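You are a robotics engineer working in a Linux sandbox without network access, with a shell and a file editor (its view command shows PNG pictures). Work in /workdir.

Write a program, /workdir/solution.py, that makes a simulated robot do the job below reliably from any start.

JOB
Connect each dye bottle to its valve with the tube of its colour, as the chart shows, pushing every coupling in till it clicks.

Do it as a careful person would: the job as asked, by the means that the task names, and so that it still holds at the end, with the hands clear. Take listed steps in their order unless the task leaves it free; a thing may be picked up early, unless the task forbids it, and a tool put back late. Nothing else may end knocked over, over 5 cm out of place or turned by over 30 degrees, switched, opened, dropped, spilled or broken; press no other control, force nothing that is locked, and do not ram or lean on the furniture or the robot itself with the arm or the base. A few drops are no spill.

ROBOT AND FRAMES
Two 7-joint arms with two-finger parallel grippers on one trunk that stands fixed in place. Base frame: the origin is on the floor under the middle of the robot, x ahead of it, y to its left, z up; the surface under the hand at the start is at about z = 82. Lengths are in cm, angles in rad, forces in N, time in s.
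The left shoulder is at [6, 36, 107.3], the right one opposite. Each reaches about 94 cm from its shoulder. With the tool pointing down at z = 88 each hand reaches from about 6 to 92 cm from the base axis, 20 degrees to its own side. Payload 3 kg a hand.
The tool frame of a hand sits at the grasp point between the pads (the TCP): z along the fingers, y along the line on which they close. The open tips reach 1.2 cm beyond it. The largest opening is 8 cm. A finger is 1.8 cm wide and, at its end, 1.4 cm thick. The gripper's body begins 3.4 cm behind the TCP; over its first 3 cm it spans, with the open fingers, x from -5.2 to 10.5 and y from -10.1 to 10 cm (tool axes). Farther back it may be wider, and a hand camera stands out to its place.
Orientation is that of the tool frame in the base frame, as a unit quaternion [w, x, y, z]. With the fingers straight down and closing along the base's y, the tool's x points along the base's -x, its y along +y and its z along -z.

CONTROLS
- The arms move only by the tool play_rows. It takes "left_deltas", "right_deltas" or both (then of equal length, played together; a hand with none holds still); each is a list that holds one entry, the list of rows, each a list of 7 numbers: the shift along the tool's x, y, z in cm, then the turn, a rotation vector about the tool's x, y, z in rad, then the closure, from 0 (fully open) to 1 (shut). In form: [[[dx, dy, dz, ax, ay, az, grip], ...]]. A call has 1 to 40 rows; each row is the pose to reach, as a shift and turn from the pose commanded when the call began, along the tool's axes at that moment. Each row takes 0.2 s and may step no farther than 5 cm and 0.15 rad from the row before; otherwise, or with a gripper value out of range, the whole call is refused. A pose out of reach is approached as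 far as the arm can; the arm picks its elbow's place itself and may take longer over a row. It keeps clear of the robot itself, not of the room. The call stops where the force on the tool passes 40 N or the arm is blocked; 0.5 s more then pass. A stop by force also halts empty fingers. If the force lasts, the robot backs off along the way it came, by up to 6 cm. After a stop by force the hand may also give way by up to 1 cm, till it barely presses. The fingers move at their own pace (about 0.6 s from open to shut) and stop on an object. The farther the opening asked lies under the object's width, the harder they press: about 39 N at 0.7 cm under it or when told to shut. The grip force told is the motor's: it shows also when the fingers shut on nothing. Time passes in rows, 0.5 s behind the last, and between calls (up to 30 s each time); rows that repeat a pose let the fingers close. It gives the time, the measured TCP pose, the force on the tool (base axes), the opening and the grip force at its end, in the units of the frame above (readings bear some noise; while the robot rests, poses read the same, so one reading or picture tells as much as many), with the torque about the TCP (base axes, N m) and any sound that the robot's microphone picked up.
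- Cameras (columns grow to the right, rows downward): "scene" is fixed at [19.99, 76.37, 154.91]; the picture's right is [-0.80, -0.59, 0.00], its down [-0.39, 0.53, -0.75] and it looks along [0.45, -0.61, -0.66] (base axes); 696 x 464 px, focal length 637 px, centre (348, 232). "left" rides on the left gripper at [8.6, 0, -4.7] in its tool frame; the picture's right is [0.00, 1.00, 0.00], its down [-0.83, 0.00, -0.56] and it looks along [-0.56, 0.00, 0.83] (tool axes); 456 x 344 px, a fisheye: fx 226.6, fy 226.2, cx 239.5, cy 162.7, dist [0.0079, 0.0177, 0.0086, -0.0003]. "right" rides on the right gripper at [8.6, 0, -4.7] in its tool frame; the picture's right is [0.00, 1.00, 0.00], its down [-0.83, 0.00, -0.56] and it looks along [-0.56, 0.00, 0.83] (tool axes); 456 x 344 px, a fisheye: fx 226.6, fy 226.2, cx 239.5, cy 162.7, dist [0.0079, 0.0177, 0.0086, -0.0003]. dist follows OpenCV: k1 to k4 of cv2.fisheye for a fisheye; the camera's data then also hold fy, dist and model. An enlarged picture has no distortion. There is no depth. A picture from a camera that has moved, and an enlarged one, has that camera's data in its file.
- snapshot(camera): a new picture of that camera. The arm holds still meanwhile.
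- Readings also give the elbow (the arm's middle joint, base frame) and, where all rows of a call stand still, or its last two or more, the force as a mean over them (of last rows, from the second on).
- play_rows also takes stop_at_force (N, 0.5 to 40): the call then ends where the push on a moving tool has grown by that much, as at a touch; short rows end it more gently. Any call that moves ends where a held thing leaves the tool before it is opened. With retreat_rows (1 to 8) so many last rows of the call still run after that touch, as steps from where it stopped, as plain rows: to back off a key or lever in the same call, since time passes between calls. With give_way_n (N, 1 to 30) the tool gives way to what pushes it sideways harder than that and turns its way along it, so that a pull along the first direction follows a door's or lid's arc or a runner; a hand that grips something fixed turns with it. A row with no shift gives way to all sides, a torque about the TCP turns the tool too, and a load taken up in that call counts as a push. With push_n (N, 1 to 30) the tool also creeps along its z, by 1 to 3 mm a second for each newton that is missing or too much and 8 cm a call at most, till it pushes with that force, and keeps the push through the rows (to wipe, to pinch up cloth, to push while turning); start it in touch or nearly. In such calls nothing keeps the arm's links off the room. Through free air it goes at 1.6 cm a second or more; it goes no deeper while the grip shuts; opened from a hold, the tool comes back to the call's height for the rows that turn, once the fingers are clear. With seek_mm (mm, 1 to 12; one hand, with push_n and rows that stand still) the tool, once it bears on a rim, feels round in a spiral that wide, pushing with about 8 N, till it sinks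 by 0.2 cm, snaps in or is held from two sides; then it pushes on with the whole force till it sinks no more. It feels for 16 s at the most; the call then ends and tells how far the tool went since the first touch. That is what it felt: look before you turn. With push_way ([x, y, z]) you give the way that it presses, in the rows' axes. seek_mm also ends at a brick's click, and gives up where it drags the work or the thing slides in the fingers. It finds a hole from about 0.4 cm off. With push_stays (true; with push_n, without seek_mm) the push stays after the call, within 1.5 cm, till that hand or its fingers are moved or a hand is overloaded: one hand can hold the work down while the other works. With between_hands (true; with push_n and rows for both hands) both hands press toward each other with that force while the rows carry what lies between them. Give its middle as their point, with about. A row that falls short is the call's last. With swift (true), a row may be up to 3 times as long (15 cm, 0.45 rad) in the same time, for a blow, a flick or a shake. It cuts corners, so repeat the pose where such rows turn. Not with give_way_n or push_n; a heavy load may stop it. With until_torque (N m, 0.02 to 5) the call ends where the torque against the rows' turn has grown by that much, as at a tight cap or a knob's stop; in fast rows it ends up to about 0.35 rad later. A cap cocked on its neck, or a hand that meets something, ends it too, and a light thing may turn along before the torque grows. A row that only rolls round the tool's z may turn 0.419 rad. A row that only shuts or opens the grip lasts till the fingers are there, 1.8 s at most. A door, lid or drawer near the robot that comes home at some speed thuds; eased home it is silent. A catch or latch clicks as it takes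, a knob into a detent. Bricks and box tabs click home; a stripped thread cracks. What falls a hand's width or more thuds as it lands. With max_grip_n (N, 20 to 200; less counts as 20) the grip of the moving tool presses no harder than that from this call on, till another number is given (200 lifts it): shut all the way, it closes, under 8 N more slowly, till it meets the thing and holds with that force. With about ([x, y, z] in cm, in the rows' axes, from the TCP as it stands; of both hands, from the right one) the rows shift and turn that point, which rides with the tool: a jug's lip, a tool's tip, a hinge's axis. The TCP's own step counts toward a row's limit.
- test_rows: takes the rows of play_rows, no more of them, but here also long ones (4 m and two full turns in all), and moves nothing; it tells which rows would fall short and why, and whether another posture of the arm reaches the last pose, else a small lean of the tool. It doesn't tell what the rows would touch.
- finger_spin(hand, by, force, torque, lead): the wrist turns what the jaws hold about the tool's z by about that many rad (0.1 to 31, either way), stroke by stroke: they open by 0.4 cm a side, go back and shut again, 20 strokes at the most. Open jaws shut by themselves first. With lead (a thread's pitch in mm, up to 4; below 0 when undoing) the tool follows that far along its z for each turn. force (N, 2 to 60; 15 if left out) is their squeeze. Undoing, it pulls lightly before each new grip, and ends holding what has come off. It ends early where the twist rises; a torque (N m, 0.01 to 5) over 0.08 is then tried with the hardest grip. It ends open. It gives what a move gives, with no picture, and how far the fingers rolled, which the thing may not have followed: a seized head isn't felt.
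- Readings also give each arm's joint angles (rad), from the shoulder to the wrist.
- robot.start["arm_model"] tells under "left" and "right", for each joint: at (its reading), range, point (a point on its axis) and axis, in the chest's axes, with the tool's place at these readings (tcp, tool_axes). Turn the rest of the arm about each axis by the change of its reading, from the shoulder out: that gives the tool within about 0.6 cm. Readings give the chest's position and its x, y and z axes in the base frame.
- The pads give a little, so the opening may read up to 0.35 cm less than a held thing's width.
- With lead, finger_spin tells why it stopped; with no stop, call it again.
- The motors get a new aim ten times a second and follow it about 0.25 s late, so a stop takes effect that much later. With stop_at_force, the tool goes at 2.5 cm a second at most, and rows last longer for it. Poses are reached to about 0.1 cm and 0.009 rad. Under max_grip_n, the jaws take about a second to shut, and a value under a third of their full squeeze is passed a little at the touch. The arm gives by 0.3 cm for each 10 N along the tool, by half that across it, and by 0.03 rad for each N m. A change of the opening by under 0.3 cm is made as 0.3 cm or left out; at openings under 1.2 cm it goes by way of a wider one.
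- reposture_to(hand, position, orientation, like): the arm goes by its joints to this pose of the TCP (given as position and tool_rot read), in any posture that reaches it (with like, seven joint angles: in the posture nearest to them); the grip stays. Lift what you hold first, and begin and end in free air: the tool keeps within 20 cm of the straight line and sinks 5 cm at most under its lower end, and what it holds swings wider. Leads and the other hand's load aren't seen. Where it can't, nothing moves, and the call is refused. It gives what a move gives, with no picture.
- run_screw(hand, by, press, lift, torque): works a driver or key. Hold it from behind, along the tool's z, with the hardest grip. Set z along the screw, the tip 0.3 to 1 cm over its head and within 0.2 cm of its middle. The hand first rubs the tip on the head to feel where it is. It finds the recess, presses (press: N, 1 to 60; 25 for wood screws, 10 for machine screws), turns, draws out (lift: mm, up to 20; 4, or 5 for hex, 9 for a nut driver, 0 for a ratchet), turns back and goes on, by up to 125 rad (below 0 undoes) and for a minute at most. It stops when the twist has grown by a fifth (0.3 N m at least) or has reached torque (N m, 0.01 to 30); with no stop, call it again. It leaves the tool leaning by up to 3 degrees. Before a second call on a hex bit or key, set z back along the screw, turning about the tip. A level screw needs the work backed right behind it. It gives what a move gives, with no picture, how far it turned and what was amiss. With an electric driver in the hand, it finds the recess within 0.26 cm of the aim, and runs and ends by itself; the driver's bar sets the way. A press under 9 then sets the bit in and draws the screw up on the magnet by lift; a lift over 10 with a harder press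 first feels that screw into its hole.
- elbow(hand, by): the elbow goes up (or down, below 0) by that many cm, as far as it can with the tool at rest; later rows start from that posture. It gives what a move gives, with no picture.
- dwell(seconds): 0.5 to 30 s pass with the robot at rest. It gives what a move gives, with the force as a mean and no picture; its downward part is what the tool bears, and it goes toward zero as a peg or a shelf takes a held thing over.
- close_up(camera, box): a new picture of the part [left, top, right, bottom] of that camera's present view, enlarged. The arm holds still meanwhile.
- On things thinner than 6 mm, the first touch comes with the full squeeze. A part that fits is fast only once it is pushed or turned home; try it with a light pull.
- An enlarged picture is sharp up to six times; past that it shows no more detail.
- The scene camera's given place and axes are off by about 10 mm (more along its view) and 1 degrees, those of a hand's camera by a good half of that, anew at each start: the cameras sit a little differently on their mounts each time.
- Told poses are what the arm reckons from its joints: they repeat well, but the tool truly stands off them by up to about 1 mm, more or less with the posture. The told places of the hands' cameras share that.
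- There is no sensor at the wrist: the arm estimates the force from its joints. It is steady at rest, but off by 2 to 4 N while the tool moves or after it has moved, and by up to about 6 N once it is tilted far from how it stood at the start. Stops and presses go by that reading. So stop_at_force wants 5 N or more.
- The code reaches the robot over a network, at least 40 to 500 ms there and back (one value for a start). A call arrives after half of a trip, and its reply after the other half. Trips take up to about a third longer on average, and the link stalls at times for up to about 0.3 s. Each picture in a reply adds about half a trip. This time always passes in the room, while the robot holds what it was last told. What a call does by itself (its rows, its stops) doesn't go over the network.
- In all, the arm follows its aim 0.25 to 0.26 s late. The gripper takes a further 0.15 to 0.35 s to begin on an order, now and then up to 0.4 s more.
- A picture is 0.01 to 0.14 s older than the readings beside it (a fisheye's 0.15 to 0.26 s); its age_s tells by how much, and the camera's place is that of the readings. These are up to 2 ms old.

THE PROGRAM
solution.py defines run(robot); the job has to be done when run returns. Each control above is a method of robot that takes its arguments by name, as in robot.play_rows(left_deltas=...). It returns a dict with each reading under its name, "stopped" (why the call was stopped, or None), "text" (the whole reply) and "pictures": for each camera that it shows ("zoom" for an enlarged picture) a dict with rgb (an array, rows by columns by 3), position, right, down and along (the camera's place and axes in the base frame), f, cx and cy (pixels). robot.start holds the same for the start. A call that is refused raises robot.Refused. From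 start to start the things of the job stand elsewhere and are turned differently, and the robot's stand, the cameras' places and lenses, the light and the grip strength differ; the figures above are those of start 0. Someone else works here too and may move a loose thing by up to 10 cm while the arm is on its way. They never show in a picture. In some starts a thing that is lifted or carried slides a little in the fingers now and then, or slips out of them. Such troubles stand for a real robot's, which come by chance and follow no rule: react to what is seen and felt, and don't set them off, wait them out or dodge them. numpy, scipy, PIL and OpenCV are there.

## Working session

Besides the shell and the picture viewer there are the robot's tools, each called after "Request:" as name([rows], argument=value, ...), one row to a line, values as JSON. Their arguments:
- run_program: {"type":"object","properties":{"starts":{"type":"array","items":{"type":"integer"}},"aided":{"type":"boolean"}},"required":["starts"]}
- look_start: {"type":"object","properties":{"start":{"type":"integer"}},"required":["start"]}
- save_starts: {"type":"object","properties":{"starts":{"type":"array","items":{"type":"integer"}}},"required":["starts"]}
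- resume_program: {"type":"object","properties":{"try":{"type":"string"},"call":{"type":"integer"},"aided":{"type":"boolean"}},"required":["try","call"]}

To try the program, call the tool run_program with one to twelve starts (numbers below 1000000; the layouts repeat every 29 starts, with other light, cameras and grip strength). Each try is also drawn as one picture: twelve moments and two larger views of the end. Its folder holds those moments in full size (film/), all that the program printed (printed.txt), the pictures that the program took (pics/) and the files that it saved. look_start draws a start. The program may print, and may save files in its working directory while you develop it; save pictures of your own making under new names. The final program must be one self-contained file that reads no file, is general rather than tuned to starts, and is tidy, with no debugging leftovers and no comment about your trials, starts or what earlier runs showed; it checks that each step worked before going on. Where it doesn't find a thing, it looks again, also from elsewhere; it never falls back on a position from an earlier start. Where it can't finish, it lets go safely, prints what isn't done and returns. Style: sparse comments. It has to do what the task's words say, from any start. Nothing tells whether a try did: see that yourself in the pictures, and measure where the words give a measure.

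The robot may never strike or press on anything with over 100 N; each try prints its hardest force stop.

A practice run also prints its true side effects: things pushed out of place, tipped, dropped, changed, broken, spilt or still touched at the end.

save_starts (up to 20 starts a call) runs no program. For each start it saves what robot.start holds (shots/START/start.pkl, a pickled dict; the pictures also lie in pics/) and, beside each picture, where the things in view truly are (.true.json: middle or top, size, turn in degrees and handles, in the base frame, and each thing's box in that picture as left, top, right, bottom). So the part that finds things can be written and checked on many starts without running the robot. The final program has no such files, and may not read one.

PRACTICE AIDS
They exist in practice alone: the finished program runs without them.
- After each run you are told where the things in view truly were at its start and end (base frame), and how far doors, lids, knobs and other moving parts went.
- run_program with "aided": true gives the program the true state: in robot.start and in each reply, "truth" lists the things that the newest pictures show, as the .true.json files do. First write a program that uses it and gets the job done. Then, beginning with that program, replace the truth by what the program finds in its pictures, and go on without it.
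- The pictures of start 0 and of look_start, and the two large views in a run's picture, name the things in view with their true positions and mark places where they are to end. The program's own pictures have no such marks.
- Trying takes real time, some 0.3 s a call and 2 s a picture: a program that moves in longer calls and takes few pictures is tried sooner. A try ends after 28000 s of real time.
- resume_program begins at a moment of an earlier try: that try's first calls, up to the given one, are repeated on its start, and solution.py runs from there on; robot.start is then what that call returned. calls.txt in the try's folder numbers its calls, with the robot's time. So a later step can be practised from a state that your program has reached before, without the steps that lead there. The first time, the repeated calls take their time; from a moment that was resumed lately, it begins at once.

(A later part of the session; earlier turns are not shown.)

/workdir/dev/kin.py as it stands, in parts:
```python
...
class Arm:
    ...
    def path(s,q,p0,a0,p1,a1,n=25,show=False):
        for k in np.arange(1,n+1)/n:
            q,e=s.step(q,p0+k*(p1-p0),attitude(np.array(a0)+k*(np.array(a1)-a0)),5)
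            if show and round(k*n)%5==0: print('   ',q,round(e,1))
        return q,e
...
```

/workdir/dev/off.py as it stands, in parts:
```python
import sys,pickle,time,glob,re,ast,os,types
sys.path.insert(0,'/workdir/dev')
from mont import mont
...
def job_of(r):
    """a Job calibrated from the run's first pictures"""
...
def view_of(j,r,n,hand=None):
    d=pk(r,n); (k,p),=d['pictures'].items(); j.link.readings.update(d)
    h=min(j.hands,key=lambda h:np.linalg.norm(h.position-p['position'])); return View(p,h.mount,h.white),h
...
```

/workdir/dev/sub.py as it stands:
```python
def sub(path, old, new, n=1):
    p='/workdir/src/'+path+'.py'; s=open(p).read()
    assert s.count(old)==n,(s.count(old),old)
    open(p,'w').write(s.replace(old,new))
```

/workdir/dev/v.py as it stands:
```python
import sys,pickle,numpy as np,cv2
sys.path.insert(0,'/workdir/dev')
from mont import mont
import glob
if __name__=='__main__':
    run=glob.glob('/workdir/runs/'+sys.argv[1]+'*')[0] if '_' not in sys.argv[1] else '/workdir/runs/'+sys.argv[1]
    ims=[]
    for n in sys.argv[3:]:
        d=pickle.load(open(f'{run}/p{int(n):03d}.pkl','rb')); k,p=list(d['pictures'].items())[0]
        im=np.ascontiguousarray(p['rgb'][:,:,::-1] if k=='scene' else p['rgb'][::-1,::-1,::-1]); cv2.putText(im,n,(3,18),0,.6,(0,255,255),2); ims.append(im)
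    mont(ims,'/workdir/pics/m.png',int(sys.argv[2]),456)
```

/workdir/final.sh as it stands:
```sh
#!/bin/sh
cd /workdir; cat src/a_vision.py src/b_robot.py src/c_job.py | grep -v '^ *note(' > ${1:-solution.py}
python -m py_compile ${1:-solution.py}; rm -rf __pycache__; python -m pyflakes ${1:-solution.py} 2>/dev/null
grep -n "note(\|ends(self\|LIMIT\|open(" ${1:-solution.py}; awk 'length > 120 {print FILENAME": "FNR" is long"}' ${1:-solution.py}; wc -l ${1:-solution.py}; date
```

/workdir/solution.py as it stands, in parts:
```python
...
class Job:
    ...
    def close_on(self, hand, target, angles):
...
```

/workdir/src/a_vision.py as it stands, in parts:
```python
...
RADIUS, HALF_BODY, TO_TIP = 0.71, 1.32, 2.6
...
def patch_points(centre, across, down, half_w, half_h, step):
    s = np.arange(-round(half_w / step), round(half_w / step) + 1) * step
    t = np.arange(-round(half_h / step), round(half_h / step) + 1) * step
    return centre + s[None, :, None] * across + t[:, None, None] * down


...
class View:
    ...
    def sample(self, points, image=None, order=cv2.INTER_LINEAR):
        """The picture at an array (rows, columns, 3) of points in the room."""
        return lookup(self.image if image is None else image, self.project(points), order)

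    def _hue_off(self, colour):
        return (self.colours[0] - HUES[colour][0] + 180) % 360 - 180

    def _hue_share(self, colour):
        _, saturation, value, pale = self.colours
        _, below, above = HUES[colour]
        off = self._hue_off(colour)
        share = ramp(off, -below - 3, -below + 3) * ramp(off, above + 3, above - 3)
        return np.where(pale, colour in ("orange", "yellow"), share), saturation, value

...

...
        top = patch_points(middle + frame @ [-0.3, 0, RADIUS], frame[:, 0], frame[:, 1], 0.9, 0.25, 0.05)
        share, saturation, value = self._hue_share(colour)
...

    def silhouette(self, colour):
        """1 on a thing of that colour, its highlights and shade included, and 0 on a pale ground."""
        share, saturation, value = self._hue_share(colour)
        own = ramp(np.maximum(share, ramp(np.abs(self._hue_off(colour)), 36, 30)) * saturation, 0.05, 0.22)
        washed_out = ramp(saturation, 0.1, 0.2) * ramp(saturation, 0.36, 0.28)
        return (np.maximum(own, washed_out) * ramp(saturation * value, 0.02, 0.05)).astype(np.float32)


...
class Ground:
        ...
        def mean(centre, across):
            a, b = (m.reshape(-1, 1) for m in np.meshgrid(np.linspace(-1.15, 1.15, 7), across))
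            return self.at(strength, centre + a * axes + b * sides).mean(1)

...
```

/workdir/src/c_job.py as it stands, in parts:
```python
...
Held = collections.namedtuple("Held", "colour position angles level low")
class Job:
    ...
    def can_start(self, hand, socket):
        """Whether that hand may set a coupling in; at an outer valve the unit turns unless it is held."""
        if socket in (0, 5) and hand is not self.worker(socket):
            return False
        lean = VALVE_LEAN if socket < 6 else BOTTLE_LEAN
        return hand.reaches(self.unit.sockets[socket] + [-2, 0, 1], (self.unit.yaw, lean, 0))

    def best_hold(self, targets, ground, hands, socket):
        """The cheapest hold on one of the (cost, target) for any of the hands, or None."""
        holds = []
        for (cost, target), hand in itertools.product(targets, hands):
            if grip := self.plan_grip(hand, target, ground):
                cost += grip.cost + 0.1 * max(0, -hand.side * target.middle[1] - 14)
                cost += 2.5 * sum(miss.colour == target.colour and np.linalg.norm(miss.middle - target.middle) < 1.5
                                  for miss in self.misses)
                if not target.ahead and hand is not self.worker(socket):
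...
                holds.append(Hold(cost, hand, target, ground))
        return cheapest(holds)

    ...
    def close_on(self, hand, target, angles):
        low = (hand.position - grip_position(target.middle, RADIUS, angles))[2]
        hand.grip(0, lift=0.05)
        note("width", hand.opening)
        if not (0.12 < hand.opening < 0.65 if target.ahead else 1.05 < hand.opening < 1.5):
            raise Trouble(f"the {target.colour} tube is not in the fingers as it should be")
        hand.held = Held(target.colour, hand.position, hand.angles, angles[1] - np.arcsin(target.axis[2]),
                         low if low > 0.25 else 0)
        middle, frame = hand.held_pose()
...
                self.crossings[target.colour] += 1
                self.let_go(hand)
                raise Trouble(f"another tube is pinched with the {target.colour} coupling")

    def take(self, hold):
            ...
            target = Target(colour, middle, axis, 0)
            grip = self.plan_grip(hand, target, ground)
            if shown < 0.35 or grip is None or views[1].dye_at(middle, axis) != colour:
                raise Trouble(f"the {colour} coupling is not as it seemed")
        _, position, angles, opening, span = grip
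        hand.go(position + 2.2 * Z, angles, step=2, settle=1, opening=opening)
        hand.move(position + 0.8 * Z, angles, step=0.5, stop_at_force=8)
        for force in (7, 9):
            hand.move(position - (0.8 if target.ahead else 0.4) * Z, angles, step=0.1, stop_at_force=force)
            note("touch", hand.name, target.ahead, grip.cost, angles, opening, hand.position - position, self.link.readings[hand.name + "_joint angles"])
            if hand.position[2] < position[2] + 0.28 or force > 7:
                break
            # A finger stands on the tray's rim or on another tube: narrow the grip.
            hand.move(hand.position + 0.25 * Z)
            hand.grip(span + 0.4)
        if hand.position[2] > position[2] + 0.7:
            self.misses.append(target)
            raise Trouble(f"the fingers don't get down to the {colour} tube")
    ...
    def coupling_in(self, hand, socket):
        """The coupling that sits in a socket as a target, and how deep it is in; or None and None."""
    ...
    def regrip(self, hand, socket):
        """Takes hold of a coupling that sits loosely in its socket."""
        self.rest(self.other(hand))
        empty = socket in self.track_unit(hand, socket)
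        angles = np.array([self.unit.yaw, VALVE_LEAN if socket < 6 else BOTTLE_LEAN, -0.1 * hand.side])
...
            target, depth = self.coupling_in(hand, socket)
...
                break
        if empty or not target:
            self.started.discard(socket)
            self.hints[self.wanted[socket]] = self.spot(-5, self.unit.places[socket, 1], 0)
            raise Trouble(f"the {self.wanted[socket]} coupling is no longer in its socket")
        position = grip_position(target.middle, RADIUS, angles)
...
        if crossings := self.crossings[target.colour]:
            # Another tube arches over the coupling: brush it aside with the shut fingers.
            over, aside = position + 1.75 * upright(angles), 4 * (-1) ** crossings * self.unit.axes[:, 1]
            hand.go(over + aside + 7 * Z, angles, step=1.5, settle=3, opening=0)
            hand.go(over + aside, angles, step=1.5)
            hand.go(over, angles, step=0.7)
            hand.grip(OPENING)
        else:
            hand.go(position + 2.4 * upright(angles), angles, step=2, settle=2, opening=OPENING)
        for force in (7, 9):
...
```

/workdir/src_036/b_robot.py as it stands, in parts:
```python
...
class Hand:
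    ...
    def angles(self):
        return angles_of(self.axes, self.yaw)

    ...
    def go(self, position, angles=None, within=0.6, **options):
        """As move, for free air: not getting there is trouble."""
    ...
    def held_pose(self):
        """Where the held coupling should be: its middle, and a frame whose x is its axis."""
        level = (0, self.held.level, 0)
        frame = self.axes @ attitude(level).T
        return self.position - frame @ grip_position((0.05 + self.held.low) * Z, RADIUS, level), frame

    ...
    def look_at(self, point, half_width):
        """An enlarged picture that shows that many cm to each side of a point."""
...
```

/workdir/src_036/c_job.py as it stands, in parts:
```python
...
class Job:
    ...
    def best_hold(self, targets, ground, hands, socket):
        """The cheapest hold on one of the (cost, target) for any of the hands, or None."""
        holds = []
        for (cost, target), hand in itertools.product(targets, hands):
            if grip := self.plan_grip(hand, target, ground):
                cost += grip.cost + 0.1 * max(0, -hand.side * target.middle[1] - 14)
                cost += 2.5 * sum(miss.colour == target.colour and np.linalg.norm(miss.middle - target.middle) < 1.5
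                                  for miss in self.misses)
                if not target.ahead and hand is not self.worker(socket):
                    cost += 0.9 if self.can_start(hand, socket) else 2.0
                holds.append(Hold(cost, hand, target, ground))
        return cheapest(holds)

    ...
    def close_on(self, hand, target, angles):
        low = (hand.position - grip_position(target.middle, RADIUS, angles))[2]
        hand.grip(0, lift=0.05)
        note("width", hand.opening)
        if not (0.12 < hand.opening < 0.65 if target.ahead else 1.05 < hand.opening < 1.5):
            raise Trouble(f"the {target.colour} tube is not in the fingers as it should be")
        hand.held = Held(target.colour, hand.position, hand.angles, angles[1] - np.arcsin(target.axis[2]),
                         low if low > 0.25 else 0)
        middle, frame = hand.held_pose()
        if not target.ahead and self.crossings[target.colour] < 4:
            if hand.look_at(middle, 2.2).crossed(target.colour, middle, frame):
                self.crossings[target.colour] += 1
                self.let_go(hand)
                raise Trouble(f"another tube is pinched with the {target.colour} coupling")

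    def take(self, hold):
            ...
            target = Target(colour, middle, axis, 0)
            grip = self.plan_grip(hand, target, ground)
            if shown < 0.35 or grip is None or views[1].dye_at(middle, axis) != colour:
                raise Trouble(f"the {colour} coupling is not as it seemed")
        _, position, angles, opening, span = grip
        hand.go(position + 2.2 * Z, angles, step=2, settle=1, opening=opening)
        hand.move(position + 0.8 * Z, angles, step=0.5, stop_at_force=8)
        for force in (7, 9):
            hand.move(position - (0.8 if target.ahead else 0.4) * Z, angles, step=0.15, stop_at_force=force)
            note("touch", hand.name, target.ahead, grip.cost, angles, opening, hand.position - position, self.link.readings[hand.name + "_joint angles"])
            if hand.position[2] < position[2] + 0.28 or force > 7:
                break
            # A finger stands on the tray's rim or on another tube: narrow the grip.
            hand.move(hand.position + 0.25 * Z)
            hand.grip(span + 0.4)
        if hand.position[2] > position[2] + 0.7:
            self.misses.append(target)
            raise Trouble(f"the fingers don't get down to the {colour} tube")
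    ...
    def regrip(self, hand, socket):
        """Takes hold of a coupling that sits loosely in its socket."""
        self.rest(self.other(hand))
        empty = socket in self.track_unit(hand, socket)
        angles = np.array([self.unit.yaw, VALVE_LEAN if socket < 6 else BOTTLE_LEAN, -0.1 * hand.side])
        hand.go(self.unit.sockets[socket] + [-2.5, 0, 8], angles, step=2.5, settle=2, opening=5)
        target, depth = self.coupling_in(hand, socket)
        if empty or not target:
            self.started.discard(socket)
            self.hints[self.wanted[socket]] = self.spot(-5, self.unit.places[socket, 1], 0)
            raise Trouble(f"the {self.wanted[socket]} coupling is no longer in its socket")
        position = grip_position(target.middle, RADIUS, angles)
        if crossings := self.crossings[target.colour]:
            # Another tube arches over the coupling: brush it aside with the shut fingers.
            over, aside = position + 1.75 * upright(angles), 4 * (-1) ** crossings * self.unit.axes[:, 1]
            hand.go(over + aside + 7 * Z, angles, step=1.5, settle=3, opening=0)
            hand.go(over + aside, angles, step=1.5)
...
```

View /workdir/pics/m.png

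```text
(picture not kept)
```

```bash
cd /workdir && cat > /tmp/e6.py <<'E'
import sys; sys.path.insert(0,'/workdir/dev')
from sub import sub
s=open('/workdir/src/a_vision.py').read()
a=s.index('    def crossed(self'); b=s.index('    def silhouette(self')
s=s[:a]+'''    def crossed(self, colour, others, middle, frame):
        """Whether a tube of one of the other colours lies over the coupling that is held there."""
        top = patch_points(middle + frame @ [-0.3, 0, RADIUS], frame[:, 0], frame[:, 1], 0.9, 0.25, 0.05)
        share, saturation, value = self._hue_share(colour)
        foreign = sum(self._hue_share(other)[0] for other in others) > share
        foreign &= (np.abs(self._hue_off(colour)) > 20) & (saturation > 0.5) & (value > 0.08) & (value < 0.8)
        note("crossed", float(self.sample(top, foreign.astype(np.float32), cv2.INTER_NEAREST).mean()))
        return self.sample(top, foreign.astype(np.float32), cv2.INTER_NEAREST).mean() > 0.1

'''+s[b:]
open('/workdir/src/a_vision.py','w').write(s)
sub('c_job','''        if not target.ahead and self.crossings[target.colour] < 4:
            if hand.look_at(middle, 2.2).crossed(target.colour, middle, frame):
''','''        others = {self.wanted[socket] for socket in self.plugged} - {target.colour}
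        if others and not target.ahead and self.crossings[target.colour] < 4:
            if hand.look_at(middle, 2.2).crossed(target.colour, others, middle, frame):
''')
sub('c_job','''        hand.go(self.unit.sockets[socket] + [-2.5, 0, 8], angles, step=2.5, settle=2, opening=5)
        target, depth = self.coupling_in(hand, socket)
        if empty or not target:
''','''        for aside in (0, 5, -5):
            hand.go(self.unit.sockets[socket] + [-2.5, aside, 8], angles, step=2.5, settle=2, opening=5)
            target, depth = self.coupling_in(hand, socket)
            if empty or target:
                break
        if empty or not target:
''')
sub('c_job','''        if crossings := self.crossings[target.colour]:
''','''        self.crossings[target.colour] += bool(aside)
        if crossings := self.crossings[target.colour]:
''')
sub('c_job','cost += 0.9 if self.can_start(hand, socket) else 2.0','cost += 0.9 if self.can_start(hand, socket) else 1.7')
sub('c_job','angles, step=0.15, stop_at_force=force)\n            note("touch"','angles, step=0.1, stop_at_force=force)\n            note("touch"')
E
python /tmp/e6.py; cat > /tmp/t49.py <<'E'
exec(open('/workdir/dev/off.py').read())
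out=[]
def note(tag,*a):
    if tag=='crossed': out.append(a[0])
for r in sorted(glob.glob('/workdir/runs/03[06]_*')):
    r=r.split('/')[-1]; L=open(f'/workdir/runs/{r}/log.txt').read().split('\n'); done=set(); j=None
    for l in L:
        m=re.search(r'ADVANCE (\w+) (\d+)',l)
        if m: col,s=m.group(1),int(m.group(2))
        if 'PLUGGED' in l: done.add(col)
        m=re.match(r'#\d+ p(\d+) t\d+ crossed (\S+)',l)
        if m and float(m.group(2))>0.02 and done-{col}:
            j=j or job_of(r); v,h=view_of(j,r,int(m.group(1))); h.yaw=0
            h.held=Held(col,None,None,h.angles[1],0); v.crossed(col,done-{col},*h.held_pose())
            print(r,m.group(1),col,s,'old',m.group(2),'new',round(out[-1],2))
E
python /tmp/t49.py; ls runs/028_start69 runs/029_start75 | head -30; grep -h crossed runs/028_start69/log.txt runs/029_start75/log.txt
```

```text
030_start105 66 purple 3 old 0.07 new 0.0
030_start107 62 purple 3 old 0.11 new 0.0
036_start117 62 purple 3 old 0.04 new 0.0
036_start120 66 purple 3 old 0.14 new 0.0
036_start120 71 purple 3 old 0.03 new 0.0
036_start121 63 purple 3 old 0.04 new 0.0
036_start122 62 purple 3 old 0.18 new 0.0
runs/028_start69:
calls.txt
film
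film.png
log.txt
p001.pkl
p002.pkl
p003.pkl
p004.pkl
p005.pkl
p006.pkl
p007.pkl
p008.pkl
p009.pkl
p010.pkl
p011.pkl
p012.pkl
p013.pkl
p014.pkl
p015.pkl
pics
printed.txt
solution.py

runs/029_start75:
calls.txt
film
film.png
log.txt
p001.pkl
#9 p3 t569 crossed 0.38
#28 p7 t605 crossed 0.0
#20 p5 t578 crossed 0.0
#77 p12 t696 crossed 0.0
```

```bash
cd /workdir && cat > /tmp/t50.py <<'E'
exec(open('/workdir/dev/off.py').read())
j=job_of('027_start69'); v,h=view_of(j,'028_start69',3); h.yaw=0
h.held=Held('red',None,None,h.angles[1],0); print(v.crossed('red',{'yellow','green'},*h.held_pose()))
E
python /tmp/t50.py; python dev/v.py 030_start107 1 62; ./final.sh; sed -n '/def regrip/,/def draw_out/p' solution.py
```

```text
crossed 0.34643733501434326
True
1429 solution.py
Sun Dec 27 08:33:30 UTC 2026
    def regrip(self, hand, socket):
        """Takes hold of a coupling that sits loosely in its socket."""
        self.rest(self.other(hand))
        empty = socket in self.track_unit(hand, socket)
        angles = np.array([self.unit.yaw, VALVE_LEAN if socket < 6 else BOTTLE_LEAN, -0.1 * hand.side])
        for aside in (0, 5, -5):
            hand.go(self.unit.sockets[socket] + [-2.5, aside, 8], angles, step=2.5, settle=2, opening=5)
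            target, depth = self.coupling_in(hand, socket)
            if empty or target:
                break
        if empty or not target:
            self.started.discard(socket)
            self.hints[self.wanted[socket]] = self.spot(-5, self.unit.places[socket, 1], 0)
            raise Trouble(f"the {self.wanted[socket]} coupling is no longer in its socket")
        position = grip_position(target.middle, RADIUS, angles)
        self.crossings[target.colour] += bool(aside)
        if crossings := self.crossings[target.colour]:
            # Another tube arches over the coupling: brush it aside with the shut fingers.
            over, aside = position + 1.75 * upright(angles), 4 * (-1) ** crossings * self.unit.axes[:, 1]
            hand.go(over + aside + 7 * Z, angles, step=1.5, settle=3, opening=0)
            hand.go(over + aside, angles, step=1.5)
            hand.go(over, angles, step=0.7)
            hand.grip(OPENING)
        else:
            hand.go(position + 2.4 * upright(angles), angles, step=2, settle=2, opening=OPENING)
        for force in (7, 9):
            if not hand.move(position, angles, step=0.4, stop_at_force=force):
                break
        if hand.position[2] > position[2] + 0.4:
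            self.crossings[target.colour] += 1
            raise Trouble(f"the fingers don't get down to the {target.colour} coupling")
        self.close_on(hand, target._replace(axis=X), angles)
        hand.held = hand.held._replace(position=None)
        if depth < 0.2:
            self.draw_out(hand, socket)

    def draw_out(self, hand, socket):
```

View /workdir/pics/m.png

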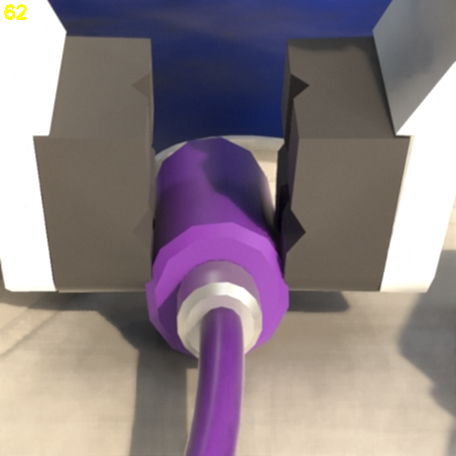

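```bash
cd /workdir && cat > /tmp/e7.py <<'E'
import sys; sys.path.insert(0,'/workdir/dev')
from sub import sub
sub('c_job','''        for aside in (0, 5, -5):
            hand.go(self.unit.sockets[socket] + [-2.5, aside, 8], angles, step=2.5, settle=2, opening=5)
''','''        for shift in (0, 5, -5):
            hand.go(self.unit.sockets[socket] + [-2.5, shift, 8], angles, step=2.5, settle=2, opening=5)
''')
sub('c_job','+= bool(aside)','+= bool(shift)')
sub('c_job','''        if empty or not target:
''','''        if empty or not target or depth < -0.4:
''')
sub('c_job','''        self.close_on(hand, target._replace(axis=X), angles)
''','''        try:
            self.close_on(hand, target._replace(axis=X), angles)
        finally:
            if hand.opening < 0.9:
                self.started.discard(socket)
''')
sub('c_job','''        except Trouble as trouble:
            print(f"Trying again''','''        except (Trouble, ValueError, IndexError) as trouble:
            print(f"Trying again''')
sub('a_vision','''        note("crossed", float(self.sample(top, foreign.astype(np.float32), cv2.INTER_NEAREST).mean()))
''','''        note("crossed", float(self.sample(top, foreign.astype(np.float32), cv2.INTER_NEAREST).mean()))
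''')
E
python /tmp/e7.py; ./final.sh; cat > /tmp/lint.py <<'E'
import ast,re,collections
src=open('/workdir/solution.py').read(); T=ast.parse(src)
words=collections.Counter(re.findall(r'\w+',src))
for n in ast.walk(T):
    if isinstance(n,(ast.FunctionDef,ast.ClassDef)) and words[n.name]<2 and n.name!='run': print('unused def',n.name)
    if isinstance(n,ast.FunctionDef):
        st={x.id for x in ast.walk(n) if isinstance(x,ast.Name) and isinstance(x.ctx,ast.Store)}|{a.arg for a in n.args.args}
        ld={x.id for x in ast.walk(n) if isinstance(x,ast.Name) and isinstance(x.ctx,ast.Load)}
        if st-ld-{'_','self'}: print(n.name,'unused',st-ld-{'_','self'})
for n in T.body:
    for x in ast.walk(n) if isinstance(n,(ast.Assign,ast.Import,ast.ImportFrom)) else ():
        name=x.id if isinstance(x,ast.Name) and isinstance(x.ctx,ast.Store) else (x.asname or x.name) if isinstance(x,ast.alias) else None
        if name and words[name]<2: print('unused global',name)
stored={x.attr for x in ast.walk(T) if isinstance(x,ast.Attribute) and isinstance(x.ctx,ast.Store)}
print('unread attrs',stored-{x.attr for x in ast.walk(T) if isinstance(x,ast.Attribute) and isinstance(x.ctx,ast.Load)})
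import builtins
defined={x.id for x in ast.walk(T) if isinstance(x,ast.Name) and isinstance(x.ctx,ast.Store)}|{x.arg for x in ast.walk(T) if isinstance(x,ast.arg)}|{x.name for x in ast.walk(T) if isinstance(x,(ast.FunctionDef,ast.ClassDef,ast.ExceptHandler))}|{x.asname or x.name for x in ast.walk(T) if isinstance(x,ast.alias)}|set(dir(builtins))
print('undefined',{x.id for x in ast.walk(T) if isinstance(x,ast.Name)}-defined)
E
python /tmp/lint.py; grep -n "^ *#" solution.py; grep -n "truth\|pickle\|print(" solution.py; rm -rf src_037; cp -r src src_037
```

```text
1433 solution.py
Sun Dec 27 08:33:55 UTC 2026
unread attrs set()
undefined set()
25:# Hue of each dye, and how far below and above it a pixel may lie (degrees).
690:            # An arm that is wound up against its limits moves only by its joints.
762:# A coupling clicks only when it is straight: push, then push harder while raising and swaying its tail.
766:# Where to take hold: on a coupling's body, or on its tube with the coupling `ahead` cm farther on.
770:# What a hand holds, where it took it, the lean at which it lies level and how low it is in the fingers.
811:    # Getting about
847:    # Learning the scene
947:    # Choosing a hold
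1068:    # Handling a tube
1107:            # A finger stands on the tray's rim or on another tube: narrow the grip.
1141:                # A tube caught out of sight makes itself felt before the hand is above its reach.
1187:            # A tube from the bottles hangs in the way: come down beside it and brush it aside.
1248:            # Another tube arches over the coupling: brush it aside with the shut fingers.
1313:    # The job as a whole
1395:            print(f"Trying again: {trouble}")
1430:        print("Not done: the unit or its chart could not be made out; no tube is connected.")
1433:        print(f"Not done: the {job.wanted[socket]} tube is not connected to {place}.")
```

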